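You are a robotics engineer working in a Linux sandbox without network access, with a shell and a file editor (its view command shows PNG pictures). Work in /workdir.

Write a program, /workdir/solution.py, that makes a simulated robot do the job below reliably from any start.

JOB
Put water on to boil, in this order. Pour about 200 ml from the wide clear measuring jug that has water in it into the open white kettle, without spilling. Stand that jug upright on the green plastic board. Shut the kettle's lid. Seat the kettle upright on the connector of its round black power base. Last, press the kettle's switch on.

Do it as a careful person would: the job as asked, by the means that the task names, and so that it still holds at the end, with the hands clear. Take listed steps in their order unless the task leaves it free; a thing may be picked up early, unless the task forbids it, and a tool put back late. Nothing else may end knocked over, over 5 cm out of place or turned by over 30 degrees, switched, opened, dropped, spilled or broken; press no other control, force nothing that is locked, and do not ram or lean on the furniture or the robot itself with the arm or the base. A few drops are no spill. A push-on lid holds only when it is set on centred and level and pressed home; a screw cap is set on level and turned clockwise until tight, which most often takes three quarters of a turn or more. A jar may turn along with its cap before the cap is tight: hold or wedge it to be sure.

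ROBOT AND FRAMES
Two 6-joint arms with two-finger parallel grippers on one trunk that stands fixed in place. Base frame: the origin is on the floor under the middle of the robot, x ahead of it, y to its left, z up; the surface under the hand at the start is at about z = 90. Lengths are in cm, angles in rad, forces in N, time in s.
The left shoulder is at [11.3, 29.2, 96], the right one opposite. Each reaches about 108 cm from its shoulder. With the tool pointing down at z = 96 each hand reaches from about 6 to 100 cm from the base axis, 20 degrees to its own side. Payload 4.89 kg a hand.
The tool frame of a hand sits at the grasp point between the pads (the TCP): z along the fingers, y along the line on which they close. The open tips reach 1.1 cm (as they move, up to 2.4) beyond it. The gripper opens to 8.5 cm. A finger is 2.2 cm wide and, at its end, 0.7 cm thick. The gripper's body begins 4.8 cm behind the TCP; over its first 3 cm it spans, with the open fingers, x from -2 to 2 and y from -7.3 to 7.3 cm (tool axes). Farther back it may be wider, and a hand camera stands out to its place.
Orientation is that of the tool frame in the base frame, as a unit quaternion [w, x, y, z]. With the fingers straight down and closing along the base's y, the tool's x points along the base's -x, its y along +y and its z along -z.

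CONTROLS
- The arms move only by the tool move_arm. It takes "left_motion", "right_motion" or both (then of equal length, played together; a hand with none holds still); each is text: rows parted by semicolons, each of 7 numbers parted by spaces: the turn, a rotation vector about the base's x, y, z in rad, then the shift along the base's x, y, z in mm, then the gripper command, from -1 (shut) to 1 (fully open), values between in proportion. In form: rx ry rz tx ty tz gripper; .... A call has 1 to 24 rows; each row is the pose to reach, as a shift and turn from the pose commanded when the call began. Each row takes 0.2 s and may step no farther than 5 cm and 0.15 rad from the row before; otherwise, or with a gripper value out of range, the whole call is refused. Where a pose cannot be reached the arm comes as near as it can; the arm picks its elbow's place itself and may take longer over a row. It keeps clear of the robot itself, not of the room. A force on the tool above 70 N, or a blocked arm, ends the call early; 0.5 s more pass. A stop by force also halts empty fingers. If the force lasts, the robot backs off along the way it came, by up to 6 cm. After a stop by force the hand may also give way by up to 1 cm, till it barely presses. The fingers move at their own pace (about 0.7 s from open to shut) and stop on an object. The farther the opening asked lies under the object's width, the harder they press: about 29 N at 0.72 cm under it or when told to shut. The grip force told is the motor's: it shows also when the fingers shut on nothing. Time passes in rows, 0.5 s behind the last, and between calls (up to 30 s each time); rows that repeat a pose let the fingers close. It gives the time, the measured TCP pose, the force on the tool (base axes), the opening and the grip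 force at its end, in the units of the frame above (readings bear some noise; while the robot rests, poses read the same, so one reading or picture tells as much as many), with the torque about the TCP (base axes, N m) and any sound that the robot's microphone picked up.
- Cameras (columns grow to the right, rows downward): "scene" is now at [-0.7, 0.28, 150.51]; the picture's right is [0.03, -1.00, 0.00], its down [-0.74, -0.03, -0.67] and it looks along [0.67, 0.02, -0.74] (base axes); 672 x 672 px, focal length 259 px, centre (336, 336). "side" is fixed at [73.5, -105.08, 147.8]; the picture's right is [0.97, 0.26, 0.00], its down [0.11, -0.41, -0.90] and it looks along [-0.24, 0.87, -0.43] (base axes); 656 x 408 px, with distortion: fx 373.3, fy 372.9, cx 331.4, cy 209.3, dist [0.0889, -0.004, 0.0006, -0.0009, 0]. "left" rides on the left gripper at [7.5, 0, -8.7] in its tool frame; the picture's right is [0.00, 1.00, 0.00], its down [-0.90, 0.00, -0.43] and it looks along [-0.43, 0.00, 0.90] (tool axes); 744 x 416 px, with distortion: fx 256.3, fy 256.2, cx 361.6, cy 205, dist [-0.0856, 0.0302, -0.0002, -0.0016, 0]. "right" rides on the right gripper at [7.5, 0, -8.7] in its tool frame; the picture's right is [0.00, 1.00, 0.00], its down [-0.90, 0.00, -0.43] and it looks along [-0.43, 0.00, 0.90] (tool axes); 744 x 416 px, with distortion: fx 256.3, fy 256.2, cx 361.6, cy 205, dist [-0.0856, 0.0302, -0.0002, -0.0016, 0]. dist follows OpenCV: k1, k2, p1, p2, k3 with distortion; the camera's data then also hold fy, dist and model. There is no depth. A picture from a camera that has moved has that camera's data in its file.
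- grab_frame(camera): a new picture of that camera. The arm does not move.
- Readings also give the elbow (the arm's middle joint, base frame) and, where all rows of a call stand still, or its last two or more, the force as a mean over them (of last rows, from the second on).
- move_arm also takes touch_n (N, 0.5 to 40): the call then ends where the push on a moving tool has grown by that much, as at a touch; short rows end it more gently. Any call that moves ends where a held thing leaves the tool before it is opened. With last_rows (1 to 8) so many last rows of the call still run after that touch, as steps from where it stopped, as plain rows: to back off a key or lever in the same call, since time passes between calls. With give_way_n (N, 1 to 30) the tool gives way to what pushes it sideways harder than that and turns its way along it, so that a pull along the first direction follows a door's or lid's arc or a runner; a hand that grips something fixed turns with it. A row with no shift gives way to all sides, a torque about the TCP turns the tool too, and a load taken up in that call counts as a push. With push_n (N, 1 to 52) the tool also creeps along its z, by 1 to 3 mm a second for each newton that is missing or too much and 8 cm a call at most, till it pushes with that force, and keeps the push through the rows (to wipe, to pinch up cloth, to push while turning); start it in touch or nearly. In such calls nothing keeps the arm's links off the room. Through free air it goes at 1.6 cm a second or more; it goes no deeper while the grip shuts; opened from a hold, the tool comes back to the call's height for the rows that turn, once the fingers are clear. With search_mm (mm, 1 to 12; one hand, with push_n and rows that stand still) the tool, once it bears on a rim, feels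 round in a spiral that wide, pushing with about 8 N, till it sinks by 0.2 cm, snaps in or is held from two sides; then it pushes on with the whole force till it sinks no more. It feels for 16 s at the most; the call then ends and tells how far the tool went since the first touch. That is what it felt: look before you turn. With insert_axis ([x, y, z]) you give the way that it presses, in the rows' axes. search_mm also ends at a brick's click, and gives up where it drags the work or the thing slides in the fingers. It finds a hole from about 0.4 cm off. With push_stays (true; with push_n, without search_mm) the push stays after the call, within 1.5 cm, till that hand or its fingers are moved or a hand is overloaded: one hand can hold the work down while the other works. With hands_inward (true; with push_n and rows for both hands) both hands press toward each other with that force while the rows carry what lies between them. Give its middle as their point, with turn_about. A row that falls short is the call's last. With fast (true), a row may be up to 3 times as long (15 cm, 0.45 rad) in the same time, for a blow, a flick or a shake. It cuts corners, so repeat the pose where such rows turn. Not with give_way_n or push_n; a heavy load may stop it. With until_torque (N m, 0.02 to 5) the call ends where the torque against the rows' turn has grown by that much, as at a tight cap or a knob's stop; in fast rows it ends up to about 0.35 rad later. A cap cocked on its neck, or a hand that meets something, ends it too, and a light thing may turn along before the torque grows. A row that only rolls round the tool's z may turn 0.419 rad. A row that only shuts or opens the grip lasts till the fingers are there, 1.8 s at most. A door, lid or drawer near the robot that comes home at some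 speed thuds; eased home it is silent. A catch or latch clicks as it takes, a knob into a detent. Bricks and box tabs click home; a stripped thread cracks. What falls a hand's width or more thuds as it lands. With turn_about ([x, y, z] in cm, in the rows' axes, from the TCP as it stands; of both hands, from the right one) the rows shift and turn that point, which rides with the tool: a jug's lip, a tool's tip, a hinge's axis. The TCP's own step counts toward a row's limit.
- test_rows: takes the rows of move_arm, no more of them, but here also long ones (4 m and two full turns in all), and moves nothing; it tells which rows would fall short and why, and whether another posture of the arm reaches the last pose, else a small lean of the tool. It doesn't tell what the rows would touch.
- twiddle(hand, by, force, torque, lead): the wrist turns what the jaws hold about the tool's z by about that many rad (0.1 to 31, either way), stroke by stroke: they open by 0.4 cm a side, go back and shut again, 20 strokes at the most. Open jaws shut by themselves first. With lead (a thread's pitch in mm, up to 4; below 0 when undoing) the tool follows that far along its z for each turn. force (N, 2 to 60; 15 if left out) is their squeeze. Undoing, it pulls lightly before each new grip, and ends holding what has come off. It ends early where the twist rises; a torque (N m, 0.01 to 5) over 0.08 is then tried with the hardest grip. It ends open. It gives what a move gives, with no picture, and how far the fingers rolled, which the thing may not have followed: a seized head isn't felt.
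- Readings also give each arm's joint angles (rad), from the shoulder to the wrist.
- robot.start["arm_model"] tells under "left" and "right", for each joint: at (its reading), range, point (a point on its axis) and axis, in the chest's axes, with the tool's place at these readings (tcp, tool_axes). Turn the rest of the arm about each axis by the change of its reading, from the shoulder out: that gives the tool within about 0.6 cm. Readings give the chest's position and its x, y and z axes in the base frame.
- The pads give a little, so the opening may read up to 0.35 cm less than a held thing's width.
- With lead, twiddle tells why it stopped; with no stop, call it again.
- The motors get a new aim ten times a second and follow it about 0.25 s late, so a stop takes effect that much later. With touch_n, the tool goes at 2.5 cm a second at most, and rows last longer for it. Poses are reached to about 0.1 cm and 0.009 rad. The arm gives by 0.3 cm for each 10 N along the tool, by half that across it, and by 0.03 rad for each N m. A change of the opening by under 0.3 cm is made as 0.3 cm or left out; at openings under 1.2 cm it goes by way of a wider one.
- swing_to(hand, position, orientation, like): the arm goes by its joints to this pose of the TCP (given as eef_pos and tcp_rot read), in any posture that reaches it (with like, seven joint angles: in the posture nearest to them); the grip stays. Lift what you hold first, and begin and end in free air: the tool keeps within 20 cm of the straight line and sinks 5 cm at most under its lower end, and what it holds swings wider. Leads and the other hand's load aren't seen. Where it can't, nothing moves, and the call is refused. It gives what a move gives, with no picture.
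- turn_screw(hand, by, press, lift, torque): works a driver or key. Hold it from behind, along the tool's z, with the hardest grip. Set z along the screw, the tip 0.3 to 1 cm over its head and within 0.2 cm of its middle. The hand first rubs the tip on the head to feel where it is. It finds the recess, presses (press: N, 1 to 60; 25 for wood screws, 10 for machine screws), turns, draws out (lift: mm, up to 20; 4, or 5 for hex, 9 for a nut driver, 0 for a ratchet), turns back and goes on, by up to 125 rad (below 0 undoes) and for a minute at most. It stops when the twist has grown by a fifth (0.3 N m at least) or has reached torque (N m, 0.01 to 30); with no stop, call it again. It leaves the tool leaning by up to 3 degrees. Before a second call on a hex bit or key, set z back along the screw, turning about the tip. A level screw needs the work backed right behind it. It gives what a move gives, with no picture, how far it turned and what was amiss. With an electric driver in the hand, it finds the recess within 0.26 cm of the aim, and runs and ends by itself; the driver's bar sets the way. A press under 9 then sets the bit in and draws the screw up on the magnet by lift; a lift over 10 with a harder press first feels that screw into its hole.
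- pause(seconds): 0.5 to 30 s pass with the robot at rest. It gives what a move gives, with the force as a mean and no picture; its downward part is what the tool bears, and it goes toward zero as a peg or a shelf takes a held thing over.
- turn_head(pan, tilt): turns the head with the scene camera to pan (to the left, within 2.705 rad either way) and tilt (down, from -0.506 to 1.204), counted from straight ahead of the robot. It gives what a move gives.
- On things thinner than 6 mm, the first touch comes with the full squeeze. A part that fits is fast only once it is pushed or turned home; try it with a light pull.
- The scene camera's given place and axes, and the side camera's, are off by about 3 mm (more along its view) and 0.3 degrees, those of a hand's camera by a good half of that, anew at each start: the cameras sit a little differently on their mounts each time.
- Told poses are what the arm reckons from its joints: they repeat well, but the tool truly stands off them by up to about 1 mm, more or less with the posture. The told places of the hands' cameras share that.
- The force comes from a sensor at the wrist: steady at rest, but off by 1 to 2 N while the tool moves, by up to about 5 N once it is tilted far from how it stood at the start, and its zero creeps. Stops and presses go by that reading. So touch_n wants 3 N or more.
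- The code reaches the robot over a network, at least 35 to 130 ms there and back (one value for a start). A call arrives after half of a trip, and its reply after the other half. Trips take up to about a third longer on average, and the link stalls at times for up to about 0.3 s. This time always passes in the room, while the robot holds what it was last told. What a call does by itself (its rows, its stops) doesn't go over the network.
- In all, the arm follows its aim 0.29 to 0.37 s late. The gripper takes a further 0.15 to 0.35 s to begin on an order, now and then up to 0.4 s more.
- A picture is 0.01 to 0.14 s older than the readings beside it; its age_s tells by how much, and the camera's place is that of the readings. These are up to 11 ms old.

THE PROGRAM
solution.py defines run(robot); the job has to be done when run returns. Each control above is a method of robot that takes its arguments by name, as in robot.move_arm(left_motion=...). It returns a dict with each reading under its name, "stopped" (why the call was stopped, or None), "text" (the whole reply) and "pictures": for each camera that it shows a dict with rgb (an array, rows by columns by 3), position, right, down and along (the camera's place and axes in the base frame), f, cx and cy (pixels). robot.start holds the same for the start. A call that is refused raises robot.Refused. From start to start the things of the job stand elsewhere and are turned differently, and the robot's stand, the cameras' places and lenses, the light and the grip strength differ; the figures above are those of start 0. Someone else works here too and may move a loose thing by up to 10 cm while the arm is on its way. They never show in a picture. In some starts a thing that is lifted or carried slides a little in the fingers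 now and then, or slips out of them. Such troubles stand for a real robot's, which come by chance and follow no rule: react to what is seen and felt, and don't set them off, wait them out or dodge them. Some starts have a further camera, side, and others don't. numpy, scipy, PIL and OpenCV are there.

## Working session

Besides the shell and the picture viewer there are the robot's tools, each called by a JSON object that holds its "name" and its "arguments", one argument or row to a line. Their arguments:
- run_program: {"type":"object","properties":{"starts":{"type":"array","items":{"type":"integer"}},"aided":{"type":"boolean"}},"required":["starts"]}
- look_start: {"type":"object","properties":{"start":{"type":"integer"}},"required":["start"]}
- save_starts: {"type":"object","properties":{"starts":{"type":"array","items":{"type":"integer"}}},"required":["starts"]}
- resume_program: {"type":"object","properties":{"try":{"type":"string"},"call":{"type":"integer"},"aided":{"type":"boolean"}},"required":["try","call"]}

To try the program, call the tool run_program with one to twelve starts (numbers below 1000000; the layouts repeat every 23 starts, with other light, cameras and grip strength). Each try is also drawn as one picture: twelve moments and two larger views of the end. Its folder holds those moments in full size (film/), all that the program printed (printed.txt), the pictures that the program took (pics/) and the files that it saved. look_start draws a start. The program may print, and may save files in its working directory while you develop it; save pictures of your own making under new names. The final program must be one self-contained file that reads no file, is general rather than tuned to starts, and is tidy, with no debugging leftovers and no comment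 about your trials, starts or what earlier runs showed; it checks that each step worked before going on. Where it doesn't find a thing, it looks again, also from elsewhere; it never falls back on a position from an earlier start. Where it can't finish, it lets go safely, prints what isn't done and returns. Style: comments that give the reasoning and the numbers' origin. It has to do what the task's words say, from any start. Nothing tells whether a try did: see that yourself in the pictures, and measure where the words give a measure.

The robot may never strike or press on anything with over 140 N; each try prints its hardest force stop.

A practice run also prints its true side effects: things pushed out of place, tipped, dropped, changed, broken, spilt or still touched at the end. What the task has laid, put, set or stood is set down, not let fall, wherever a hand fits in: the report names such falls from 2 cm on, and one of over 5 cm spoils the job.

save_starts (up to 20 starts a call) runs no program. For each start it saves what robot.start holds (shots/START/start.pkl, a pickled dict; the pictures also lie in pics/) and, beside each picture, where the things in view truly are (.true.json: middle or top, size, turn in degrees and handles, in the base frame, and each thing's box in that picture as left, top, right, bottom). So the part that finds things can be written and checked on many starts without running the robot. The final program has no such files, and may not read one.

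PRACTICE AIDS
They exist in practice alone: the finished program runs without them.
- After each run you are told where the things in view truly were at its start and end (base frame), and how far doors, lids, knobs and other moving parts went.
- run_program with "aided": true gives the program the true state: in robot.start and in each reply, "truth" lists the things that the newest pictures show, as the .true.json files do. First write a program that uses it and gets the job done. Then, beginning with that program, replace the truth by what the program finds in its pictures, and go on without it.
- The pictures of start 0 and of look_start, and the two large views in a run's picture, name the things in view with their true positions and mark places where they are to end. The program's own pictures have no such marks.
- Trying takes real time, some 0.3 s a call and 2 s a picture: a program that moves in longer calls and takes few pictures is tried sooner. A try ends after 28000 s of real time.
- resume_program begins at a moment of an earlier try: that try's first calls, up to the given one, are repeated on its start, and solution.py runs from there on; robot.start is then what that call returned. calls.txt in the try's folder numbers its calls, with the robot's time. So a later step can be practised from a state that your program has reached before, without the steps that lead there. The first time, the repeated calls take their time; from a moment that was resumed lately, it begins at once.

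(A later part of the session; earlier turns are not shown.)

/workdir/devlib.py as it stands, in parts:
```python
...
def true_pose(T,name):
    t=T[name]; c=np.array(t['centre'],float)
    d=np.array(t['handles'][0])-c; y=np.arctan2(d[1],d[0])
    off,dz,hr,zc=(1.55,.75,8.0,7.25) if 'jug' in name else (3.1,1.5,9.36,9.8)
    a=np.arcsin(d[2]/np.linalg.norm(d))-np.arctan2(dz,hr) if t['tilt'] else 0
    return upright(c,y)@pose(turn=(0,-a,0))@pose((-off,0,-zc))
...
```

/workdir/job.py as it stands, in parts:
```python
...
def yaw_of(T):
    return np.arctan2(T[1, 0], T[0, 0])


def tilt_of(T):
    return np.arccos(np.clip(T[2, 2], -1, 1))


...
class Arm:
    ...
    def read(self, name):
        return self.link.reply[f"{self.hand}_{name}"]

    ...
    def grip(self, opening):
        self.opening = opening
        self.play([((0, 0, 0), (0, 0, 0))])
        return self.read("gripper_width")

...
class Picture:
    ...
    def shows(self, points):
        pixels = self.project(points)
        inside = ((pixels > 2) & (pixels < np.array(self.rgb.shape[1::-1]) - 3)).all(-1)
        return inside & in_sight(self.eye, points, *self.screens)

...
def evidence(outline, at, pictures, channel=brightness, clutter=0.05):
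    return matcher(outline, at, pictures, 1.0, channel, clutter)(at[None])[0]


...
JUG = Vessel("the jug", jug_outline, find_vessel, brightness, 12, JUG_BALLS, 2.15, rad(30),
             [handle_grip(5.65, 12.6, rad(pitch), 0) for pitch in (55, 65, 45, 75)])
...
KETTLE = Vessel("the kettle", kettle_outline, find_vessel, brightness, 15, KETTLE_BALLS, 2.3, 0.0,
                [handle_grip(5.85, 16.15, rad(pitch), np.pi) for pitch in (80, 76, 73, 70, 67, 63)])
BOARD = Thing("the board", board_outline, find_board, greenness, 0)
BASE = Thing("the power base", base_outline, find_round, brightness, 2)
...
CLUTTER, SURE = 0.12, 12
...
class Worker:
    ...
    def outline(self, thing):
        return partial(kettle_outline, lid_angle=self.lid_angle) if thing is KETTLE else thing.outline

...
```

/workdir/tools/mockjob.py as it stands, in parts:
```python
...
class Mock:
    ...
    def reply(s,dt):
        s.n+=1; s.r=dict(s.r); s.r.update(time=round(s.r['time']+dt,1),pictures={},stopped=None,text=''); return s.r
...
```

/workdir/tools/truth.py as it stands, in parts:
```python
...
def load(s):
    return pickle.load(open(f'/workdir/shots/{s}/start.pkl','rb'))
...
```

```bash
cd /workdir; cat devlib.py build.sh tools/sub.py tools/ev.py tools/truth.py; ls tools; ls runs | tail -30; cat tools/vis.py | head -40
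```

```text
from job import *
import time,sys
np.set_printoptions(precision=2,suppress=True,linewidth=200)
def true_pose(T,name):
    t=T[name]; c=np.array(t['centre'],float)
    d=np.array(t['handles'][0])-c; y=np.arctan2(d[1],d[0])
    off,dz,hr,zc=(1.55,.75,8.0,7.25) if 'jug' in name else (3.1,1.5,9.36,9.8)
    a=np.arcsin(d[2]/np.linalg.norm(d))-np.arctan2(dz,hr) if t['tilt'] else 0
    return upright(c,y)@pose(turn=(0,-a,0))@pose((-off,0,-zc))
class DevLink:
    def __init__(s,robot):
        s.robot=robot; s.reply=robot.start; s.T={}; s.note(robot.start)
    def note(s,r):
        for t in r.get('truth') or []: s.T[t['name']]=t
    def call(s,name,**kw):
        r=getattr(s.robot,name)(**kw); s.note(r)
        if 'left_eef_pos' in r: s.reply=r
        if r['stopped']: print('   stopped:',r['stopped'])
        if r.get('heard'): print('   heard:',r['heard'])
        return r
    def look(s,c): return s.call('grab_frame',camera=c)['pictures'][c]
def travel(arm,T,obs,other=None):
    if other: obs=obs+[cluster(*other.body())]
    q=inverse(arm.hand,T); assert q is not None,'no ik'
    w=plan_way(arm.hand,arm.joints,q[0],max(arm.opening,arm.read('gripper_width')),obs); assert w is not None,'no way'
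    ok=arm.follow(forward(arm.hand,w)[0])
    if not ok: print('travel fell short',gap(arm.pose,T),arm.link.reply['text'][-300:])
    return ok

SHIFT={0:(0,0),1:(0,0),2:(-5,0),3:(5,5),4:(5,-5),5:(0,-5),6:(0,5),9:(0,0),10:(1,-1),11:(-5,-5),13:(.5,0),14:(5,0),15:(0,-5),16:(0,-5),17:(-5,0),18:(0,-5),19:(0,0),20:(0,5),21:(0,5),22:(0,0)}
def true_corner(s): return np.array([110,84.2,90.])+(*SHIFT[s%23],0)
#!/bin/bash
cd /workdir; cat src/[a-z]_*.py > job.py
def sub(f,*pairs):
    s=open('/workdir/src/'+f).read()
    for a,b in zip(pairs[::2],pairs[1::2]):
        assert s.count(a)==1,(f,a,s.count(a)); s=s.replace(a,b)
    open('/workdir/src/'+f,'w').write(s)
import sys,glob,json; sys.path[:0]=['/workdir/tools','/workdir']
from vis import *; from cam import loadpic
def records(run):
    run=glob.glob(f'/workdir/runs/{run}*')[0]
    meta=json.load(open(run+'/meta.json')); files=sorted((f for f in glob.glob(run+'/pics/*.png') if not f.split('/')[-1].startswith('000')),key=lambda f:int(f.split('/')[-1].split('_')[0]))
    files=files[-len(meta):]
    out=[]
    for m,f in zip(meta,files):
        assert f.endswith(m['camera']+'.png'),(f,m['camera'])
        p=Picture(loadpic(f),screens(m['r'])); m['file']=f; m['at']={k:np.array(v) for k,v in m['at'].items()}
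        if m['grip'] is not None: m['grip']=np.array(m['grip'])
        out.append((p,m))
    return out
def perr(A,P):
    D=np.linalg.inv(P)@A; return np.r_[D[:3,3],np.degrees(Rotation.from_matrix(D[:3,:3]).as_rotvec())].round(2)
if __name__=='__main__':
    for k,(p,m) in enumerate(records(sys.argv[1])): print(k,m['n'],m['file'].split('/')[-1],m['by'],m['held'])
import json,glob,os,pickle,numpy as np
def truth(s):
    T={}
    for f in sorted(glob.glob(f'/workdir/shots/{s}/pics/*.true.json')):
        for t in json.load(open(f))['things']:
            T.setdefault(t['name'],t)
    return T
def starts():
    return sorted(int(d) for d in os.listdir('/workdir/shots') if os.path.exists(f'/workdir/shots/{d}/start.pkl'))
def load(s):
    return pickle.load(open(f'/workdir/shots/{s}/start.pkl','rb'))
if __name__=='__main__':
    for s in starts():
        T=truth(s); d=load(s)
        print('==',s, list(d['pictures']), d['left_eef_pos'], d['right_eef_pos'], d['chest position'], d['head pan, tilt'], d['pictures']['scene']['f'], d['pictures']['left']['f'],d['pictures']['left']['rgb'].shape)
        for n,t in T.items():
            print('   ',n,{k:v for k,v in t.items() if k not in('name','box','moves','tilt')})
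calib.py
cam.py
diag.py
ev.py
kin.py
maps.py
maps2.py
mock.py
mockjob.py
mont.py
planstat.py
sub.py
truth.py
vis.py
vis2.py
yawtest.py
003_start0
004_start0
005_start6
006_start0
007_start0
008_start0
009_start0
010_start0
010_start1
010_start2
010_start3
011_start3
012_start3
013_start3
014_start3
015_start3
import sys,time; sys.path[:0]=['/workdir/tools','/workdir']
from truth import *; from devlib import *; from mont import *
from functools import partial
def screens(d):
    c=[];r=[]
    for h in ('left','right'):
        a,b=arm_balls(h,np.delete(d[h+'_joint angles'],2)[None],d[h+'_gripper_width']); c.append(a[0]); r.append(b)
    return np.vstack(c),np.concatenate(r)
def pics(s,names=('scene','left','right')):
    d=load(s); return [Picture(d['pictures'][n],screens(d)) for n in names]
def draw(p,outline,T,size=90,k=3,centre=(0,0,10),gamma=1):
    rows=outline(point(np.linalg.inv(T),p.eye)); P=placed(T,rows[:,:3]); ok=p.shows(P); uv=p.project(P); c=np.round(np.clip(p.project(point(T,centre)),0,744))
    M=np.array([[k,0,k*(size-c[0])],[0,k,k*(size-c[1])]],float)
    im=cv2.warpAffine((255*(p.rgb[:,:,::-1]/255)**gamma).astype(np.uint8),M,(2*size*k,2*size*k),flags=cv2.INTER_CUBIC)
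    for (u,v),o,r in zip(uv,ok,rows):
        if o: cv2.circle(im,(int(round(k*(u-c[0]+size))),int(round(k*(v-c[1]+size)))),1,{1:(0,0,255),-1:(0,255,0),0:(0,255,255),2:(255,0,255)}[int(r[6])],-1)
    return im
def err(T,P): return np.round(np.r_[T[:2,3]-P[:2,3],np.degrees(wrap(yaw_of(T)-yaw_of(P)))],2)
if __name__=='__main__':
    names=sys.argv[1].split(','); ims=[];lab=[]
    for s in (list(map(int,sys.argv[2:])) or starts()):
        P=pics(s,names); T=truth(s); o=[]; t=time.time()
        for n,ol in (('measuring jug',jug_outline),('kettle',partial(kettle_outline,lid_angle=LID_OPEN))):
            F,r=find_vessel(ol,(32,-28),(64,68),90,P); o+=[err(F,true_pose(T,n)),round(r,2)]
            ims.append(draw(P[-1 if n!='kettle' or len(P)<3 else 1],ol,F,80,2)); lab.append(s)
        print(s,*o,round(time.time()-t,1),flush=True)
    mont(ims[:20],4,'/workdir/viz/m1.png',1,lab)
```

```bash
cd /workdir; cat > devjob.py <<'EOF'
"""Development wrapper: logs calls, sightings against the truth, and saves what each picture truly shows."""
from devlib import *
import job as J, json, re, traceback
class DLink(Link):
    def __init__(s,robot):
        super().__init__(robot); s.T={}; s.note(robot.start); s.n=0; s.log=[]
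    def note(s,r):
        for t in r.get('truth') or []: s.T[t['name']]=t
    def call(s,name,**kw):
        r=super().call(name,**kw); s.note(r); s.n+=1
        h=[l for l in r['text'].splitlines() if l.startswith('heard')]
        if r['stopped'] or h:
            hand='right' if 'right_motion' in kw else 'left'
            print(f'   [{s.n}] t={s.reply["time"]}',str(r['stopped'])[:70],h,s.reply[hand+'_eef_pos'],s.reply[hand+'_contact_force'])
        return r
NAMES={JUG:'measuring jug',KETTLE:'kettle',BOARD:'plastic board',BASE:'kettle base'}
def perr(A,P):
    D=np.linalg.inv(P)@A; return f'{D[:3,3]} {np.degrees(Rotation.from_matrix(D[:3,:3]).as_rotvec()).round(1)}'
def callers(): return [f.name for f in traceback.extract_stack() if f.filename.endswith('/job.py')]
class DJob(Job):
    def __init__(s,robot):
        super().__init__(robot); s.link=DLink(robot); s.left.link=s.right.link=s.link; s.meta=[]
    def say(s,*a): print(f'[{s.link.n}] t={s.link.reply["time"]}',*a,flush=True)
    def terr(s,v,at=None):
        at=s.at[v] if at is None else at
        o=f'{at[:3,3].round(1)} y{np.degrees(yaw_of(at)):.0f} t{np.degrees(tilt_of(at)):.1f}'
        if NAMES[v] not in s.link.T: return o
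        if v in (BOARD,BASE): return o+f' err {at[:2,3]-s.link.T[NAMES[v]]["centre"][:2]}'
        return o+f' err {perr(at,true_pose(s.link.T,NAMES[v]))}'
    def look(s,c):
        p=super().look(c); r=s.link.reply
        s.meta.append(dict(n=s.link.n,camera=c,by=callers()[-4:],T=dict(s.link.T),corner=None if s.corner is None else s.corner.tolist(),water=(s.filled,s.water),held=s.held and s.held.name,holder=s.holder and s.holder.hand,lid=s.lid_angle,
            at={v.name:a.tolist() for v,a in s.at.items()},grip=None if s.grip is None else s.grip.tolist(),
            r={k:r[k] for k in r if k.endswith(('joint angles','gripper_width','eef_pos','tcp_rot','contact_force')) or k=='time'}))
        json.dump(s.meta,open('meta.json','w')); return p
    def spot(s,thing,pictures,anywhere=False):
        at=super().spot(thing,pictures,anywhere)
        s.say('  spot',thing.name[4:],'/'.join(callers()[-2:]),len(pictures),'NONE' if at is None else f'{s.terr(thing,at)} ev {evidence(s.outline(thing),at,pictures,thing.channel,CLUTTER):.0f}')
        return at
    def check_hold(s):
        r=super().check_hold(); s.say('  hold',s.terr(s.held),'grip',s.grip[[0,2],3],round(np.degrees(np.arcsin(-s.grip[2,2])),1),s.holder.read('gripper_width')); return r
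    def measure_water(s):
        v=super().measure_water(); s.say('water',v); return v
    def take(s,v,arm,g):
        s.say('take',arm.hand,v.name,round(np.degrees(np.arcsin(-g[2,2]))),'cam',np.sign(g[2,0])); super().take(v,arm,g)
    def set_down(s,goal,route,onto=None):
        s.say('set down on',onto and onto.name,goal[:3,3],round(np.degrees(yaw_of(goal))),'route',len(route),'z',route[:,2,3].max().round()); super().set_down(goal,route,onto)
    def attempt(s,step):
        s.say('=====',step.__name__); return super().attempt(step)
    def look_from(s,arm,*a):
        r=super().look_from(arm,*a)
        if not r: s.say('NO VIEW',arm.hand,callers()[-2:])
        return r
def run(robot):
    J.Job=DJob; t=time.process_time()
    try: J.run(robot)
    except Exception: traceback.print_exc(file=sys.stdout)
    print('cpu',round(time.process_time()-t))
def restore(robot,run,n):
    import glob
    run=glob.glob(f'/workdir/runs/{run}*')[0]; s=int(run.split('start')[-1]); m=[m for m in json.load(open(run+'/meta.json')) if m['n']<=n][-1]
    j=DJob(robot); j.link.T={**m['T'],**j.link.T}; V={v.name:v for v in NAMES}
    j.at={V[k]:np.array(a) for k,a in m['at'].items()}; j.lid_angle=m['lid']; j.corner=np.array(m['corner'])
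    j.filled,j.water=m['water']; j.link.n=n
    if m['held']:
        j.held=V[m['held']]; j.holder=getattr(j,m['holder']); j.grip=np.array(m['grip']); j.holder.opening=0
    return j
EOF
./build.sh; printf "import sys; sys.path.insert(0,'/workdir')\nfrom devjob import run\n" > solution.py; python -c "import devjob"
```

```text
(no output)
```

{"name": "run_program", "arguments": {
  "starts": [0,6,13],
  "aided": true
}}

```text
start 0: the program ran to its end; ended at 315 s after 114 calls; force stops 0; side effects: none; picture: runs/016_start0/film.png
truly, at the start (base frame, cm): measuring jug middle [39.3, 2.1, 97.2], turned -85.0 degrees; kettle middle [47.4, 36.9, 99.8], turned 110.0 degrees; plastic board middle [44.0, -36.7, 90.5], turned -93.0 degrees; kettle lid middle [46.6, 38.9, 115.6], turned to 81.8 degrees (shut 0.0, open 82.0); kettle base middle [98.9, 17.9, 91.1], turned 24.0 degrees; kettle switch middle [55.6, 42.4, 92.2], turned to 0.0 degrees (shut 0.0, open 14.0)
truly, at the end (base frame, cm): measuring jug middle [42.9, -31.9, 98.3], turned 150.0 degrees; kettle middle [42.7, 17.8, 99.8], turned 180.0 degrees; plastic board middle [44.0, -36.7, 90.5], turned -93.0 degrees; kettle lid middle [45.5, 17.7, 109.9], turned to -0.0 degrees (shut 0.0, open 82.0); kettle base middle [98.9, 17.9, 91.1], turned 24.0 degrees; kettle switch middle [40.4, 27.4, 92.2], turned to 0.0 degrees (shut 0.0, open 14.0)
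truly, parts that move: kettle lid turns from 0 (shut) to 82 (open) degrees: 81.8 at the start, -0 to 81.8 on the way, -0 at the end; kettle switch turns from 0 (shut) to 14 (open) degrees: 0 at the start, 0 to 0 on the way, 0 at the end; dial turns from 0 (shut) to 355 (open) degrees: 0 at the start, 0 to 0 on the way, 0 at the end; top drawer slides from 0 (shut) to 420 (open) mm: 0 at the start, 0 to 0 on the way, 0 at the end; kitchen scale tare button slides from 0 (shut) to 2 (open) mm: -0 at the start, -0 to -0 on the way, -0 at the end; blender speed dial turns from 0 (shut) to 120 (open) degrees: 0 at the start, 0 to 0 on the way, 0 at the end; blender drive turns from 0 (shut) to 180 (open) degrees: 0 at the start, 0 to 0 on the way, 0 at the end
t_kettle/locate 2 [98.8 17.9 90. ] y0 t0.0 err [-0.11 -0.02] ev 13
[78] t=204.1   spot power base look_closely/locate 2 [98.8 17.7 90. ] y0 t0.0 err [-0.07 -0.16] ev 20
[81] t=210.4   spot kettle look_closely/locate 2 [48.4 33.8 90. ] y110 t0.0 err [-0.19  0.18  0.  ] [ 0.   0.  -0.2] ev 70
[81] t=210.4 take left the kettle 63 cam -1.0
[84] t=223.2   spot kettle take/locate 1 [48.5 33.8 90. ] y110 t0.0 err [-0.18  0.06  0.  ] [ 0.   0.  -0.3] ev 22
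[90] t=235.3   hold [48.5 33.6 92.7] y110 t0.1 err [-0.09  0.02 -0.08] [ 0.  -0.1  0.2] grip [ 8.15 16.39] 63.3 2.32
[90] t=235.3 set down on the power base [98.84 17.75 91.6 ] -150 route 32 z 104.0
[92] t=240.7   hold [ 50.8  31.8 104.5] y130 t0.7 err [-0.26  0.09 -0.02] [0.5 0.5 0. ] grip [ 8.16 16.48] 63.5 2.32
[93] t=240.7   spot power base carry/watch 1 NONE
[95] t=245.8   hold [ 66.9  20.6 104.3] y158 t0.8 err [-0.33 -0.09 -0.2 ] [-0.5  1.2  0. ] grip [ 8.04 16.76] 64.2 2.32
[96] t=245.8   spot power base carry/watch 1 NONE
[98] t=250.7   hold [ 83.6  17.5 103.6] y-174 t6.7 err [-0.16  0.13 -0.14] [0.3 0.1 0. ] grip [ 8.31 16.78] 57.5 2.32
Going on from a new look: the kettle has slid in the fingers.
[98] t=250.7 set down on the power base [98.84 17.75 91.6 ] -150 route 12 z 104.0
[100] t=255.4   hold [ 89.2  17.7 100.2] y-165 t0.4 err [-0.14 -0.13 -0.19] [-0.3 -0.1  0.6] grip [ 8.31 16.79] 57.4 2.32
[101] t=255.4   spot power base carry/watch 1 [106.   21.2  90. ] y0 t0.0 err [7.14 3.34] ev 15
[101] t=255.4 NO VIEW right ['watch', 'look_closely']
[102] t=255.4   spot power base look_closely/locate 1 [106.   21.2  90. ] y0 t0.0 err [7.14 3.33] ev 14
Going on from a new look: the power base has been moved.
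Not done, since the arms have no way for the kettle: seating the kettle, pressing the switch.
[102] t=255.4 ===== withdraw
[102] t=255.4 set down on None [45.8  17.73 90.  ] 180 route 26 z 104.0
[104] t=290.1   hold [ 72.9  17.8 104.5] y-169 t0.3 err [-0.1   0.02 -0.12] [-0.3 -0.1 -0.4] grip [ 8.31 16.78] 57.3 2.32
[106] t=294.5   hold [ 52.8  17.5 104. ] y-175 t2.8 err [-0.18  0.11 -0.06] [ 0.3  0.8 -0.3] grip [ 8.23 16.99] 54.7 2.32
[108] t=298.8   hold [45.8 17.7 93. ] y180 t0.1 err [-0.38  0.05 -0.05] [ 0.   1.4 -0.2] grip [ 8.15 17.  ] 55.0 2.32
   [110] t=305.9 stopped in row 17 (left hand): the force on the tool changed by as muc [] [37.56, 17.76, 106.83] [1.2, 2.3, -8.7]
[113] t=309.9   spot kettle set_down/locate 1 [45.9 17.8 90. ] y180 t0.0 err [-0.1   0.04  0.  ] [ 0.   0.  -0.2] ev 22
cpu 129

start 6: the program ran to its end; ended at 356 s after 158 calls; force stops 0; side effects: none; picture: runs/016_start6/film.png
truly, at the start (base frame, cm): measuring jug middle [43.8, 12.4, 97.2], turned -18.0 degrees; kettle middle [46.4, 41.4, 99.8], turned 179.0 degrees; plastic board middle [44.4, -29.9, 90.5], turned -91.0 degrees; kettle lid middle [44.2, 41.4, 115.6], turned to 81.8 degrees (shut 0.0, open 82.0); kettle base middle [92.8, 11.2, 91.1], turned -76.0 degrees; kettle switch middle [44.1, 51.1, 92.2], turned to 0.0 degrees (shut 0.0, open 14.0)
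truly, at the end (base frame, cm): measuring jug middle [45.4, -29.2, 98.3], turned 45.0 degrees; kettle middle [42.6, 42.2, 99.8], turned -180.0 degrees; plastic board middle [44.4, -29.9, 90.5], turned -91.0 degrees; kettle lid middle [45.4, 42.2, 109.9], turned to -0.0 degrees (shut 0.0, open 82.0); kettle base middle [92.8, 11.2, 91.1], turned -76.0 degrees; kettle switch middle [40.2, 51.9, 92.2], turned to 0.0 degrees (shut 0.0, open 14.0)
truly, parts that move: kettle lid turns from 0 (shut) to 82 (open) degrees: 81.8 at the start, -0 to 81.8 on the way, -0 at the end; kettle switch turns from 0 (shut) to 14 (open) degrees: 0 at the start, 0 to 0 on the way, 0 at the end; dial turns from 0 (shut) to 355 (open) degrees: 0 at the start, 0 to 0 on the way, 0 at the end; blender speed dial turns from 0 (shut) to 120 (open) degrees: 0 at the start, 0 to 0 on the way, 0 at the end; blender drive turns from 0 (shut) to 180 (open) degrees: 0 at the start, 0 to 0 on the way, 0 at the end; top drawer slides from 0 (shut) to 420 (open) mm: 0 at the start, 0 to 0 on the way, 0 at the end; second drawer slides from 0 (shut) to 420 (open) mm: 0 at the start, 0 to 0 on the way, 0 at the end; kitchen scale tare button slides from 0 (shut) to 2 (open) mm: -0 at the start, -0 to -0 on the way, -0 at the end
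le 80 cam -1.0
[106] t=254.5   spot kettle take/locate 1 [45.7 41.6 90. ] y-179 t0.0 err [ 0.05 -0.21  0.  ] [0.  0.  0.1] ev 20
[112] t=266.0   hold [46.1 41.9 92.7] y-180 t1.5 err [-0.06 -0.19 -0.11] [-0.5  1.4 -0.8] grip [ 7.23 16.59] 81.9 2.35
[112] t=266.0 set down on None [45.38 41.86 90.  ] 180 route 4 z 93.0
[114] t=269.6   hold [45.5 41.8 93.1] y180 t0.6 err [-0.13 -0.12 -0.07] [-0.1  1.8 -0.7] grip [ 7.22 16.6 ] 81.9 2.35
   [116] t=276.1 stopped in row 16 (left hand): the force on the tool changed by as muc [] [38.19, 41.8, 106.5] [0.7, -0.1, -9.4]
[119] t=279.9   spot kettle set_down/locate 1 [45.7 42.  90. ] y-180 t0.0 err [ 0.08 -0.14  0.  ] [ 0.   0.  -0.5] ev 20
[122] t=283.3   spot kettle look_closely/locate 2 [45.7 42.  90. ] y-179 t0.0 err [ 0.06 -0.16  0.  ] [0.  0.  0.2] ev 45
[122] t=283.3 take left the kettle 80 cam -1.0
[125] t=291.1   spot kettle take/locate 1 [45.7 42.  90. ] y180 t0.0 err [ 0.05 -0.15  0.  ] [ 0.   0.  -0.6] ev 18
[131] t=303.1   hold [46.1 42.1 92.8] y179 t1.9 err [-0.11 -0.24 -0.14] [-0.5  1.8 -0.6] grip [ 7.23 16.55] 81.9 2.35
[131] t=303.1 set down on None [45.38 42.14 90.  ] 180 route 4 z 93.0
[133] t=306.4   hold [45.5 42.1 93.1] y-180 t0.3 err [-0.04 -0.06 -0.18] [-0.   1.6 -0.9] grip [ 7.21 16.59] 82.0 2.35
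   [135] t=313.8 stopped in row 18 (left hand): the force on the tool changed by as muc [] [38.14, 42.08, 106.26] [0.8, 0.2, -9.1]
[138] t=317.5   spot kettle set_down/locate 1 [45.7 42.2 90. ] y-180 t0.0 err [ 0.14 -0.16  0.  ] [0.  0.  0.1] ev 21
[141] t=321.0   spot kettle look_closely/locate 2 [45.5 42.1 90. ] y180 t0.0 err [ 0.3  -0.08  0.  ] [ 0.   0.  -0.3] ev 44
[141] t=321.0 take left the kettle 80 cam -1.0
[144] t=328.2   spot kettle take/locate 1 [45.7 42.2 90. ] y180 t0.0 err [ 0.07 -0.17  0.  ] [ 0.   0.  -0.3] ev 21
[150] t=339.7   hold [46.2 42.3 92.7] y179 t1.7 err [-0.16 -0.24 -0.09] [-0.4  1.7 -0.5] grip [ 7.28 16.56] 81.8 2.41
[150] t=339.7 set down on None [45.38 42.31 90.  ] 180 route 4 z 93.0
[152] t=342.6   hold [45.4 42.3 93.1] y-180 t0.2 err [-0.   -0.17 -0.16] [0.2 1.2 0.2] grip [ 7.31 16.51] 81.6 2.41
   [154] t=349.0 stopped in row 17 (left hand): the force on the tool changed by as muc [] [38.01, 42.27, 106.36] [-0.4, 0.0, -8.3]
[157] t=352.7   spot kettle set_down/locate 1 [45.6 42.4 90. ] y-180 t0.0 err [ 0.09 -0.19  0.  ] [0.  0.  0.3] ev 19
Not done, since the arms have no way for the kettle: seating the kettle, pressing the switch.
[157] t=352.7 ===== withdraw
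cpu 125

start 13: the program ran to its end; ended at 402 s after 162 calls; force stops 0; side effects: none; picture: runs/016_start13/film.png
truly, at the start (base frame, cm): measuring jug middle [50.6, -5.2, 97.2], turned 1.0 degrees; kettle middle [42.2, 17.4, 99.8], turned -99.0 degrees; plastic board middle [48.8, -36.0, 90.5], turned -90.0 degrees; kettle lid middle [41.9, 15.2, 115.6], turned to 81.8 degrees (shut 0.0, open 82.0); kettle base middle [98.2, 17.7, 91.5], turned 100.0 degrees; kettle switch middle [32.3, 16.5, 92.2], turned to 0.0 degrees (shut 0.0, open 14.0)
truly, at the end (base frame, cm): measuring jug middle [47.3, -35.7, 98.3], turned 150.0 degrees; kettle middle [96.6, 16.0, 102.1], turned -159.0 degrees; plastic board middle [48.8, -36.0, 90.5], turned -90.0 degrees; kettle lid middle [99.7, 16.2, 112.1], turned to -0.0 degrees (shut 0.0, open 82.0); kettle base middle [98.2, 17.4, 91.5], turned 97.0 degrees; kettle switch middle [90.6, 24.7, 94.5], turned to 14.0 degrees (shut 0.0, open 14.0)
truly, parts that move: kettle lid turns from 0 (shut) to 82 (open) degrees: 81.8 at the start, -0 to 81.8 on the way, -0 at the end; kettle switch turns from 0 (shut) to 14 (open) degrees: 0 at the start, 0 to 14 on the way, 14 at the end; dial turns from 0 (shut) to 355 (open) degrees: 0 at the start, 0 to 0 on the way, 0 at the end; top drawer slides from 0 (shut) to 420 (open) mm: 0 at the start, 0 to 0 on the way, 0 at the end; blender speed dial turns from 0 (shut) to 120 (open) degrees: 0 at the start, 0 to 0 on the way, 0 at the end; kitchen scale tare button slides from 0 (shut) to 2 (open) mm: -0 at the start, -0 to -0 on the way, -0 at the end; blender drive turns from 0 (shut) to 180 (open) degrees: 0 at the start, 0 to 0 on the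 way, 0 at the end; spray bottle trigger turns from 0 (shut) to 20 (open) degrees: -0 at the start, -0 to -0 on the way, -0 at the end
/locate 2 [42.6 20.2 90. ] y-98 t0.0 err [0.27 0.02 0.  ] [0.  0.  0.3] ev 45
[103] t=269.2   spot kettle shut_lid/begin_poke 1 [43.2 20.3 90. ] y-99 t0.0 err [0.07 0.55 0.  ] [ 0.   0.  -0.6] ev 32
   [105] t=278.7 None ['heard: click'] [42.42, 18.4, 120.32] [-0.6, 0.7, 0.7]
[108] t=281.8 ===== seat_kettle
[112] t=287.5   spot power base seat_kettle/locate 2 NONE
[112] t=287.5 NO VIEW right ['seat_kettle', 'locate']
[115] t=294.9   spot power base seat_kettle/locate 2 NONE
[115] t=294.9 NO VIEW right ['seat_kettle', 'locate']
[118] t=299.7   spot power base seat_kettle/locate 2 [98.2 18.2 90. ] y0 t0.0 err [-0.01  0.48] ev 19
[121] t=303.6   spot power base look_closely/locate 2 NONE
[124] t=310.4   spot power base look_closely/locate 2 [98.5 17.4 90. ] y0 t0.0 err [ 0.3  -0.28] ev 12
[127] t=315.9   spot kettle look_closely/locate 2 [43.2 20.5 90. ] y-99 t0.0 err [-0.1   0.49  0.  ] [0. 0. 0.] ev 63
[127] t=315.9 take left the kettle 63 cam -1.0
[130] t=325.8   spot kettle take/locate 1 [43.2 20.3 90. ] y-100 t0.0 err [0.11 0.54 0.  ] [ 0.   0.  -1.1] ev 41
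[136] t=338.6   hold [43.8 20.1 93. ] y-99 t1.0 err [0.04 0.57 0.1 ] [ 1.   0.6 -0.1] grip [ 7.91 16.15] 63.2 2.41
[136] t=338.6 set down on the power base [98.29 18.21 91.6 ] -150 route 31 z 104.0
[138] t=343.1   hold [ 47.2  19.9 104.5] y-110 t0.1 err [0.18 0.38 0.01] [ 0.1  0.1 -0. ] grip [ 7.9  16.15] 63.3 2.41
[139] t=343.1   spot power base carry/watch 1 NONE
[141] t=348.3   hold [ 67.1  18.5 104.5] y-125 t0.2 err [0.16 0.41 0.06] [-0.1  0.1 -0.6] grip [ 7.9  16.16] 63.4 2.41
[142] t=348.3   spot power base carry/watch 1 NONE
[144] t=352.9   hold [ 84.4  18.3 104.5] y-137 t0.2 err [0.01 0.34 0.04] [-0.2  0.6 -0.5] grip [ 7.95 16.16] 63.3 2.41
[145] t=352.9   spot power base carry/watch 1 NONE
[147] t=358.5   hold [98.2 18.2 94.7] y-150 t0.2 err [ 0.19  0.45 -0.01] [ 0.1 -0.2 -0.4] grip [ 7.99 16.13] 63.1 2.41
[148] t=358.5   spot power base carry/watch 1 NONE
   [150] t=364.8 stopped in row 11 (left hand): the force on the tool changed by as muc [] [91.15, 14.58, 108.56] [1.5, 0.9, -4.5]
[153] t=370.9   spot kettle set_down/locate 1 [98.5 18.4 92.2] y-154 t4.3 err [-0.11 -0.27 -0.16] [-4.1  1.8 -1.2] ev 35
[153] t=370.9 ===== press_switch
[156] t=377.8   spot kettle press_switch/begin_poke 1 [98.2 18.3 92.6] y-152 t3.8 err [ 0.21 -0.37  0.25] [-3.8  0.1  0.3] ev 21
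   [159] t=391.5 None ['heard: click'] [88.53, 24.13, 96.27] [0.0, 1.6, 5.4]
The kettle is on.
[161] t=397.3 ===== withdraw
cpu 132
```

```bash
cd /workdir; cat runs/016_start0/printed.txt | cut -c1-190; echo; cat runs/016_start6/printed.txt | cut -c1-190 | head -75
```

```text
[0] t=0.0 ===== survey
[0] t=0.0   spot kettle survey/locate 3 [48.4 33.8 90. ] y109 t0.0 err [-0.15  0.17  0.  ] [ 0.   0.  -0.7] ev 78
[0] t=0.0   spot jug survey/locate 3 [39.2  3.7 90. ] y-85 t0.0 err [-0.09  0.    0.05] [ 0.   0.  -0.3] ev 64
[0] t=0.0   spot board survey/locate 3 [ 43.8 -36.7  91.1] y87 t0.0 err [-0.18  0.01] ev 89
[1] t=28.9 ===== pour
[4] t=32.8   spot jug look_closely/locate 2 [39.1  3.6 90. ] y-85 t0.0 err [ 0.02 -0.06  0.05] [0. 0. 0.] ev 51
[4] t=32.8 take left the jug 55 cam 1.0
[7] t=43.6   spot jug take/locate 1 [39.3  3.5 90. ] y-85 t0.0 err [0.2  0.08 0.05] [0. 0. 0.] ev 37
[13] t=56.0   hold [39.3  3.4 92.8] y-85 t0.3 err [ 0.2   0.03 -0.  ] [-0.1  0.1  0.3] grip [ 7.95 12.71] 55.0 2.16
[16] t=63.2   hold [39.2  3.4 95.2] y-85 t29.9 err [ 0.08  0.02 -0.08] [-0.3  0.5  0. ] grip [ 7.92 12.78] 54.8 2.16
[19] t=68.5   hold [39.3  3.4 95.7] y-85 t36.8 err [ 0.15  0.11 -0.15] [0.3 0.2 0.1] grip [ 7.93 12.85] 54.8 2.16
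[19] t=68.5 water 248.0
[21] t=72.1   hold [ 42.7   7.2 100.3] y-88 t30.5 err [ 0.17 -0.02 -0.21] [-0.2 -0.  -0.2] grip [ 7.93 12.86] 54.7 2.16
[22] t=72.1   spot kettle carry/watch 2 [48.1 33.7 90. ] y109 t0.0 err [-0.12  0.39  0.  ] [ 0.   0.  -1.1] ev 36
[24] t=76.8   hold [ 47.4  12.5 106.5] y-92 t30.1 err [ 0.18  0.07 -0.21] [ 0.2 -0.   0.4] grip [ 7.92 12.86] 54.6 2.16
[25] t=76.8   spot kettle carry/watch 2 [48.2 33.7 90. ] y109 t0.0 err [-0.14  0.36  0.  ] [ 0.   0.  -1.4] ev 33
[28] t=83.1   hold [ 47.6  16.5 112. ] y-93 t54.6 err [ 0.21  0.16 -0.24] [1.3 0.2 0.7] grip [ 7.91 12.9 ] 54.7 2.16
[28] t=83.1   spot kettle tip_out/watch 2 [48.1 33.8 90. ] y108 t0.0 err [-0.09  0.39  0.  ] [ 0.   0.  -2.2] ev 27
[30] t=92.1   hold [ 47.5  16.2 113. ] y-93 t61.6 err [ 0.11  0.11 -0.24] [0.8 0.3 0.4] grip [ 7.92 12.93] 54.7 2.16
[32] t=98.2   hold [ 47.5  16.3 114.3] y-92 t68.7 err [ 0.2  -0.02 -0.26] [-0.3  0.2  0.1] grip [ 7.93 12.92] 54.7 2.16
[34] t=104.2   hold [ 47.5  16.4 115.6] y-93 t75.8 err [ 0.16  0.24 -0.27] [1.8 0.3 0.4] grip [ 7.94 12.96] 54.7 2.16
[36] t=110.4   hold [ 47.5  16.4 115.6] y-94 t75.8 err [ 0.15  0.26 -0.29] [1.9 0.3 0.3] grip [ 7.95 12.98] 54.7 2.16
[40] t=119.4   hold [ 47.4  12.6 106.5] y-92 t30.2 err [ 0.25  0.1  -0.23] [ 0.2 -0.1  0.2] grip [ 7.94 12.91] 54.6 2.16
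[43] t=124.7   hold [ 47.4  12.7 107. ] y-92 t36.5 err [ 0.14  0.09 -0.23] [0.4 0.1 0.3] grip [ 7.92 12.91] 54.7 2.16
[43] t=124.7 water 56.0
Poured about 192 of 248 ml.
[43] t=124.7 ===== stand_jug_on_board
[43] t=124.7 set down on the board [ 44.03 -32.69  91.1 ] 150 route 30 z 107.0
[45] t=129.1   hold [ 46.6   1.8 104.5] y-120 t30.3 err [ 0.16  0.09 -0.17] [-0.1  0.2  0.1] grip [ 7.93 12.9 ] 54.6 2.16
[46] t=129.1   spot board carry/watch 2 [ 44.  -36.5  91.1] y87 t0.0 err [0.02 0.21] ev 47
[48] t=136.5   hold [ 45.5 -13.3 101.1] y-160 t30.1 err [ 0.26  0.15 -0.22] [-0.  -0.1  0.1] grip [ 7.96 12.86] 54.6 2.16
[49] t=136.5   spot board carry/watch 2 [ 43.9 -36.5  91.1] y87 t0.0 err [-0.05  0.17] ev 54
[51] t=143.8   hold [ 44.4 -28.4  97.6] y161 t29.7 err [ 0.11  0.2  -0.14] [-0.1  0.1 -0.2] grip [ 7.97 12.82] 54.6 2.16
[52] t=143.8   spot board carry/watch 2 [ 43.9 -36.7  91.1] y87 t0.0 err [-0.08 -0.04] ev 52
[54] t=150.4   hold [ 43.9 -32.6  94. ] y149 t0.6 err [ 0.11  0.21 -0.08] [-0.1  0.4 -1. ] grip [ 8.05 12.82] 54.3 2.16
[55] t=150.4   spot board carry/watch 2 [ 44.  -36.6  91.1] y87 t0.0 err [-0.04  0.07] ev 33
   [57] t=160.0 stopped in row 17 (left hand): the force on the tool changed by as muc [] [37.11, -28.61, 103.75] [0.4, 1.5, -0.8]
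[60] t=164.1   spot jug set_down/locate 1 [ 44.  -32.7  91.1] y151 t0.0 err [0.17 0.17 0.05] [0.  0.  0.7] ev 16
[60] t=164.1 ===== shut_lid
[63] t=169.8   spot kettle look_closely/locate 2 [48.4 33.8 90. ] y110 t0.0 err [-0.13  0.16  0.  ] [0.  0.  0.1] ev 53
[66] t=178.6   spot kettle shut_lid/begin_poke 1 [48.4 33.9 90. ] y110 t0.0 err [-0.1   0.07  0.  ] [ 0.   0.  -0.3] ev 32
   [68] t=188.1 None ['heard: click'] [47.83, 35.45, 120.33] [0.0, 0.5, 0.3]
[71] t=191.2 ===== seat_kettle
[75] t=196.9   spot power base seat_kettle/locate 2 [98.8 17.9 90. ] y0 t0.0 err [-0.11 -0.02] ev 13
[78] t=204.1   spot power base look_closely/locate 2 [98.8 17.7 90. ] y0 t0.0 err [-0.07 -0.16] ev 20
[81] t=210.4   spot kettle look_closely/locate 2 [48.4 33.8 90. ] y110 t0.0 err [-0.19  0.18  0.  ] [ 0.   0.  -0.2] ev 70
[81] t=210.4 take left the kettle 63 cam -1.0
[84] t=223.2   spot kettle take/locate 1 [48.5 33.8 90. ] y110 t0.0 err [-0.18  0.06  0.  ] [ 0.   0.  -0.3] ev 22
[90] t=235.3   hold [48.5 33.6 92.7] y110 t0.1 err [-0.09  0.02 -0.08] [ 0.  -0.1  0.2] grip [ 8.15 16.39] 63.3 2.32
[90] t=235.3 set down on the power base [98.84 17.75 91.6 ] -150 route 32 z 104.0
[92] t=240.7   hold [ 50.8  31.8 104.5] y130 t0.7 err [-0.26  0.09 -0.02] [0.5 0.5 0. ] grip [ 8.16 16.48] 63.5 2.32
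[93] t=240.7   spot power base carry/watch 1 NONE
[95] t=245.8   hold [ 66.9  20.6 104.3] y158 t0.8 err [-0.33 -0.09 -0.2 ] [-0.5  1.2  0. ] grip [ 8.04 16.76] 64.2 2.32
[96] t=245.8   spot power base carry/watch 1 NONE
[98] t=250.7   hold [ 83.6  17.5 103.6] y-174 t6.7 err [-0.16  0.13 -0.14] [0.3 0.1 0. ] grip [ 8.31 16.78] 57.5 2.32
Going on from a new look: the kettle has slid in the fingers.
[98] t=250.7 set down on the power base [98.84 17.75 91.6 ] -150 route 12 z 104.0
[100] t=255.4   hold [ 89.2  17.7 100.2] y-165 t0.4 err [-0.14 -0.13 -0.19] [-0.3 -0.1  0.6] grip [ 8.31 16.79] 57.4 2.32
[101] t=255.4   spot power base carry/watch 1 [106.   21.2  90. ] y0 t0.0 err [7.14 3.34] ev 15
[101] t=255.4 NO VIEW right ['watch', 'look_closely']
[102] t=255.4   spot power base look_closely/locate 1 [106.   21.2  90. ] y0 t0.0 err [7.14 3.33] ev 14
Going on from a new look: the power base has been moved.
Not done, since the arms have no way for the kettle: seating the kettle, pressing the switch.
[102] t=255.4 ===== withdraw
[102] t=255.4 set down on None [45.8  17.73 90.  ] 180 route 26 z 104.0
[104] t=290.1   hold [ 72.9  17.8 104.5] y-169 t0.3 err [-0.1   0.02 -0.12] [-0.3 -0.1 -0.4] grip [ 8.31 16.78] 57.3 2.32
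[106] t=294.5   hold [ 52.8  17.5 104. ] y-175 t2.8 err [-0.18  0.11 -0.06] [ 0.3  0.8 -0.3] grip [ 8.23 16.99] 54.7 2.32
[108] t=298.8   hold [45.8 17.7 93. ] y180 t0.1 err [-0.38  0.05 -0.05] [ 0.   1.4 -0.2] grip [ 8.15 17.  ] 55.0 2.32
   [110] t=305.9 stopped in row 17 (left hand): the force on the tool changed by as muc [] [37.56, 17.76, 106.83] [1.2, 2.3, -8.7]
[113] t=309.9   spot kettle set_down/locate 1 [45.9 17.8 90. ] y180 t0.0 err [-0.1   0.04  0.  ] [ 0.   0.  -0.2] ev 22
cpu 129

[0] t=0.0 ===== survey
[0] t=0.0   spot kettle survey/locate 3 [49.1 41.3 90. ] y178 t0.0 err [0.42 0.06 0.  ] [ 0.   0.  -0.6] ev 66
[0] t=0.0   spot jug survey/locate 3 [42.3 12.8 90. ] y-17 t0.0 err [ 0.01 -0.11  0.05] [0.  0.  0.4] ev 61
[0] t=0.0   spot board survey/locate 3 [ 44.3 -30.1  91.1] y90 t0.0 err [-0.13 -0.21] ev 91
[2] t=30.8 ===== pour
[5] t=34.0   spot jug look_closely/locate 2 [42.3 13.1 90. ] y-17 t0.0 err [-0.1   0.18  0.05] [0.  0.  0.2] ev 51
[5] t=34.0 take left the jug 55 cam 1.0
[8] t=42.5   spot jug take/locate 1 [42.5 13.1 90. ] y-17 t0.0 err [0.06 0.27 0.05] [0.  0.  0.1] ev 30
[14] t=54.1   hold [42.4 13.2 92.8] y-18 t0.0 err [-0.08  0.08 -0.1 ] [-0.   0.  -0.6] grip [ 7.98 12.77] 55.2 2.18
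[17] t=61.8   hold [42.4 13.2 95.4] y-18 t29.9 err [-0.02  0.09 -0.06] [-0.2  0.1 -0.2] grip [ 7.95 12.8 ] 55.1 2.18
[20] t=67.3   hold [42.4 13.2 95.9] y-18 t36.9 err [-0.04  0.14 -0.07] [-0.7 -0.  -1.1] grip [ 7.92 12.79] 55.1 2.18
[20] t=67.3 water 244.0
[22] t=71.7   hold [ 53.7  20.5 100.8] y-26 t30.5 err [ 0.05  0.1  -0.13] [-0.5 -0.4 -0.6] grip [ 7.93 12.8 ] 55.0 2.18
[23] t=71.7   spot kettle carry/watch 2 [49.1 41.2 90. ] y179 t0.0 err [0.44 0.18 0.  ] [0.  0.  0.5] ev 33
[25] t=78.0   hold [ 66.4  29.1 106.4] y-34 t29.9 err [-0.1   0.11 -0.12] [-0.4  0.1 -0. ] grip [ 7.92 12.8 ] 55.1 2.18
[26] t=78.0   spot kettle carry/watch 2 [48.9 41.2 90. ] y-180 t0.0 err [0.6  0.15 0.  ] [0.  0.  1.7] ev 22
[29] t=84.2   hold [ 63.3  31.4 112.1] y-36 t55.0 err [ 0.01  0.19 -0.08] [ 0.8 -0.6  0.1] grip [ 7.88 12.79] 55.1 2.18
[29] t=84.2   spot kettle tip_out/watch 2 [48.9 41.2 90. ] y178 t0.0 err [0.62 0.19 0.  ] [ 0.   0.  -0.8] ev 37
[31] t=93.3   hold [ 63.6  31.2 113.2] y-34 t62.1 err [-0.03  0.06 -0.03] [-1.2 -0.2 -0.3] grip [ 7.85 12.78] 55.0 2.18
[33] t=99.4   hold [ 63.5  31.2 114.5] y-35 t69.2 err [ 0.04 -0.01  0.03] [-1.3 -0.  -0.5] grip [ 7.84 12.75] 54.9 2.18
[35] t=105.3   hold [ 63.2  31.4 115.6] y-33 t76.1 err [0.1  0.19 0.04] [ 0.3 -0.2  0.4] grip [ 7.81 12.75] 54.9 2.18
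[37] t=107.6   hold [ 63.2  31.5 115.8] y-33 t76.7 err [0.09 0.48 0.06] [ 3.2 -0.2  1.1] grip [ 7.79 12.74] 54.9 2.18
[39] t=113.9   hold [ 63.2  31.5 115.8] y-33 t76.8 err [0.11 0.47 0.06] [ 3.2 -0.2  1.1] grip [ 7.78 12.73] 54.9 2.18
[43] t=122.8   hold [ 65.8  29.6 106.2] y-35 t27.2 err [-0.21  0.22 -0.07] [0.2 0.5 0.7] grip [ 8.03 12.92] 57.7 2.18
[46] t=128.3   hold [ 65.7  29.6 107. ] y-34 t36.8 err [-0.14  0.19 -0.05] [-0.   0.5  0.3] grip [ 8.01 12.87] 57.4 2.18
[46] t=128.3 water 42.0
Poured about 202 of 244 ml.
[46] t=128.3 ===== stand_jug_on_board
[46] t=128.3 set down on the board [ 44.27 -30.11  91.1 ] 45 route 35 z 107.0
[48] t=132.5   hold [ 60.9  15.9 104.6] y-17 t30.5 err [-0.08  0.27 -0.13] [ 0.9 -0.   1.2] grip [ 8.   12.85] 57.2 2.18
[49] t=132.5   spot board carry/watch 2 [ 44.1 -30.2  91.1] y90 t0.0 err [-0.27 -0.28] ev 43
[51] t=140.4   hold [ 53.3  -4.8 100.9] y11 t29.7 err [ 0.12  0.29 -0.2 ] [ 0.2 -0.3 -0.3] grip [ 8.   12.86] 57.4 2.18
[52] t=140.4   spot board carry/watch 2 [ 44.2 -30.2  91.1] y90 t0.0 err [-0.24 -0.3 ] ev 43
[54] t=147.3   hold [ 46.8 -23.1  97.8] y35 t30.1 err [ 0.09  0.18 -0.18] [ 0.5 -0.   0.3] grip [ 7.97 12.9 ] 57.5 2.18
[55] t=147.3   spot board carry/watch 2 [ 44.1 -30.1  91.1] y90 t0.0 err [-0.34 -0.21] ev 35
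[57] t=154.7   hold [ 44.3 -30.1  94.1] y45 t0.3 err [ 0.15  0.18 -0.14] [-0.2 -0.2 -0.1] grip [ 7.98 12.9 ] 57.3 2.18
[58] t=154.7   spot board carry/watch 2 [ 44.1 -30.1  91.1] y90 t0.0 err [-0.26 -0.22] ev 29
   [60] t=164.9 stopped in row 16 (left hand): the force on the tool changed by as muc [] [50.11, -24.63, 103.83] [-1.3, -1.3, -1.7]
[63] t=168.8   spot jug set_down/locate 1 [ 44.4 -29.9  91.1] y45 t0.0 err [0.34 0.18 0.05] [0.  0.  0.8] ev 23
[63] t=168.8 ===== shut_lid
[66] t=174.2   spot kettle look_closely/locate 2 [49.5 41.6 90. ] y179 t0.0 err [ 0.01 -0.25  0.  ] [0. 0. 0.] ev 28
[69] t=182.3   spot kettle shut_lid/begin_poke 1 [49.4 41.5 90. ] y179 t0.0 err [ 0.1 -0.2  0. ] [ 0.   0.  -0.1] ev 29
   [71] t=191.4 None ['heard: click'] [47.79, 41.64, 120.27] [-0.5, -0.3, 0.4]
[74] t=194.4 ===== seat_kettle
[78] t=200.0   spot power base seat_kettle/locate 2 [92.7 11.5 90. ] y0 t0.0 err [-0.12  0.26] ev 32
[81] t=203.8   spot power base look_closely/locate 2 [92.7 11.5 90. ] y0 t0.0 err [-0.06  0.29] ev 41
[84] t=209.5   spot kettle look_closely/locate 2 [49.4 41.6 90. ] y179 t0.0 err [ 0.12 -0.23  0.  ] [0.  0.  0.3] ev 29
[84] t=209.5 take left the kettle 80 cam -1.0
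[87] t=218.0   spot kettle take/locate 1 [49.4 41.5 90. ] y179 t0.0 err [ 0.09 -0.21  0.  ] [0.  0.  0.3] ev 18
[93] t=230.2   hold [49.8 41.6 92.7] y179 t0.9 err [-0.14 -0.27 -0.21] [0.  0.9 0.1] grip [ 7.49 16.51] 81.0 2.41
[93] t=230.2 set down on None [45.38 41.6  90.  ] 180 route 5 z 93.0
[95] t=234.0   hold [45.4 41.6 93. ] y180 t1.3 err [ 0.02 -0.24 -0.16] [-0.5  1.2 -0.5] grip [ 7.22 16.62] 82.1 2.41
   [97] t=240.4 stopped in row 16 (left hand): the force on the tool changed by as muc [] [38.19, 41.55, 106.51] [0.8, 0.0, -9.3]
[100] t=244.1   spot kettle set_down/locate 1 [45.7 41.6 90. ] y-179 t0.0 err [ 0.1  -0.21  0.  ] [0.  0.  0.3] ev 19
[103] t=247.3   spot kettle look_closely/locate 2 [45.7 41.7 90. ] y-179 t0.0 err [ 0.05 -0.24  0.  ] [0.  0.  0.5] ev 44
[103] t=247.3 take left the kettle 80 cam -1.0
[106] t=254.5   spot kettle take/locate 1 [45.7 41.6 90. ] y-179 t0.0 err [ 0.05 -0.21  0.  ] [0.  0.  0.1] ev 20
[112] t=266.0   hold [46.1 41.9 92.7] y-180 t1.5 err [-0.06 -0.19 -0.11] [-0.5  1.4 -0.8] grip [ 7.23 16.59] 81.9 2.35
[112] t=266.0 set down on None [45.38 41.86 90.  ] 180 route 4 z 93.0
[114] t=269.6   hold [45.5 41.8 93.1] y180 t0.6 err [-0.13 -0.12 -0.07] [-0.1  1.8 -0.7] grip [ 7.22 16.6 ] 81.9 2.35
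   [116] t=276.1 stopped in row 16 (left hand): the force on the tool changed by as muc [] [38.19, 41.8, 106.5] [0.7, -0.1, -9.4]
[119] t=279.9   spot kettle set_down/locate 1 [45.7 42.  90. ] y-180 t0.0 err [ 0.08 -0.14  0.  ] [ 0.   0.  -0.5] ev 20
[122] t=283.3   spot kettle look_closely/locate 2 [45.7 42.  90. ] y-179 t0.0 err [ 0.06 -0.16  0.  ] [0.  0.  0.2] ev 45
[122] t=283.3 take left the kettle 80 cam -1.0
[125] t=291.1   spot kettle take/locate 1 [45.7 42.  90. ] y180 t0.0 err [ 0.05 -0.15  0.  ] [ 0.   0.  -0.6] ev 18
[131] t=303.1   hold [46.1 42.1 92.8] y179 t1.9 err [-0.11 -0.24 -0.14] [-0.5  1.8 -0.6] grip [ 7.23 16.55] 81.9 2.35
[131] t=303.1 set down on None [45.38 42.14 90.  ] 180 route 4 z 93.0
[133] t=306.4   hold [45.5 42.1 93.1] y-180 t0.3 err [-0.04 -0.06 -0.18] [-0.   1.6 -0.9] grip [ 7.21 16.59] 82.0 2.35
   [135] t=313.8 stopped in row 18 (left hand): the force on the tool changed by as muc [] [38.14, 42.08, 106.26] [0.8, 0.2, -9.1]
[138] t=317.5   spot kettle set_down/locate 1 [45.7 42.2 90. ] y-180 t0.0 err [ 0.14 -0.16  0.  ] [0.  0.  0.1] ev 21
[141] t=321.0   spot kettle look_closely/locate 2 [45.5 42.1 90. ] y180 t0.0 err [ 0.3  -0.08  0.  ] [ 0.   0.  -0.3] ev 44
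[141] t=321.0 take left the kettle 80 cam -1.0
[144] t=328.2   spot kettle take/locate 1 [45.7 42.2 90. ] y180 t0.0 err [ 0.07 -0.17  0.  ] [ 0.   0.  -0.3] ev 21
[150] t=339.7   hold [46.2 42.3 92.7] y179 t1.7 err [-0.16 -0.24 -0.09] [-0.4  1.7 -0.5] grip [ 7.28 16.56] 81.8 2.41
[150] t=339.7 set down on None [45.38 42.31 90.  ] 180 route 4 z 93.0
```

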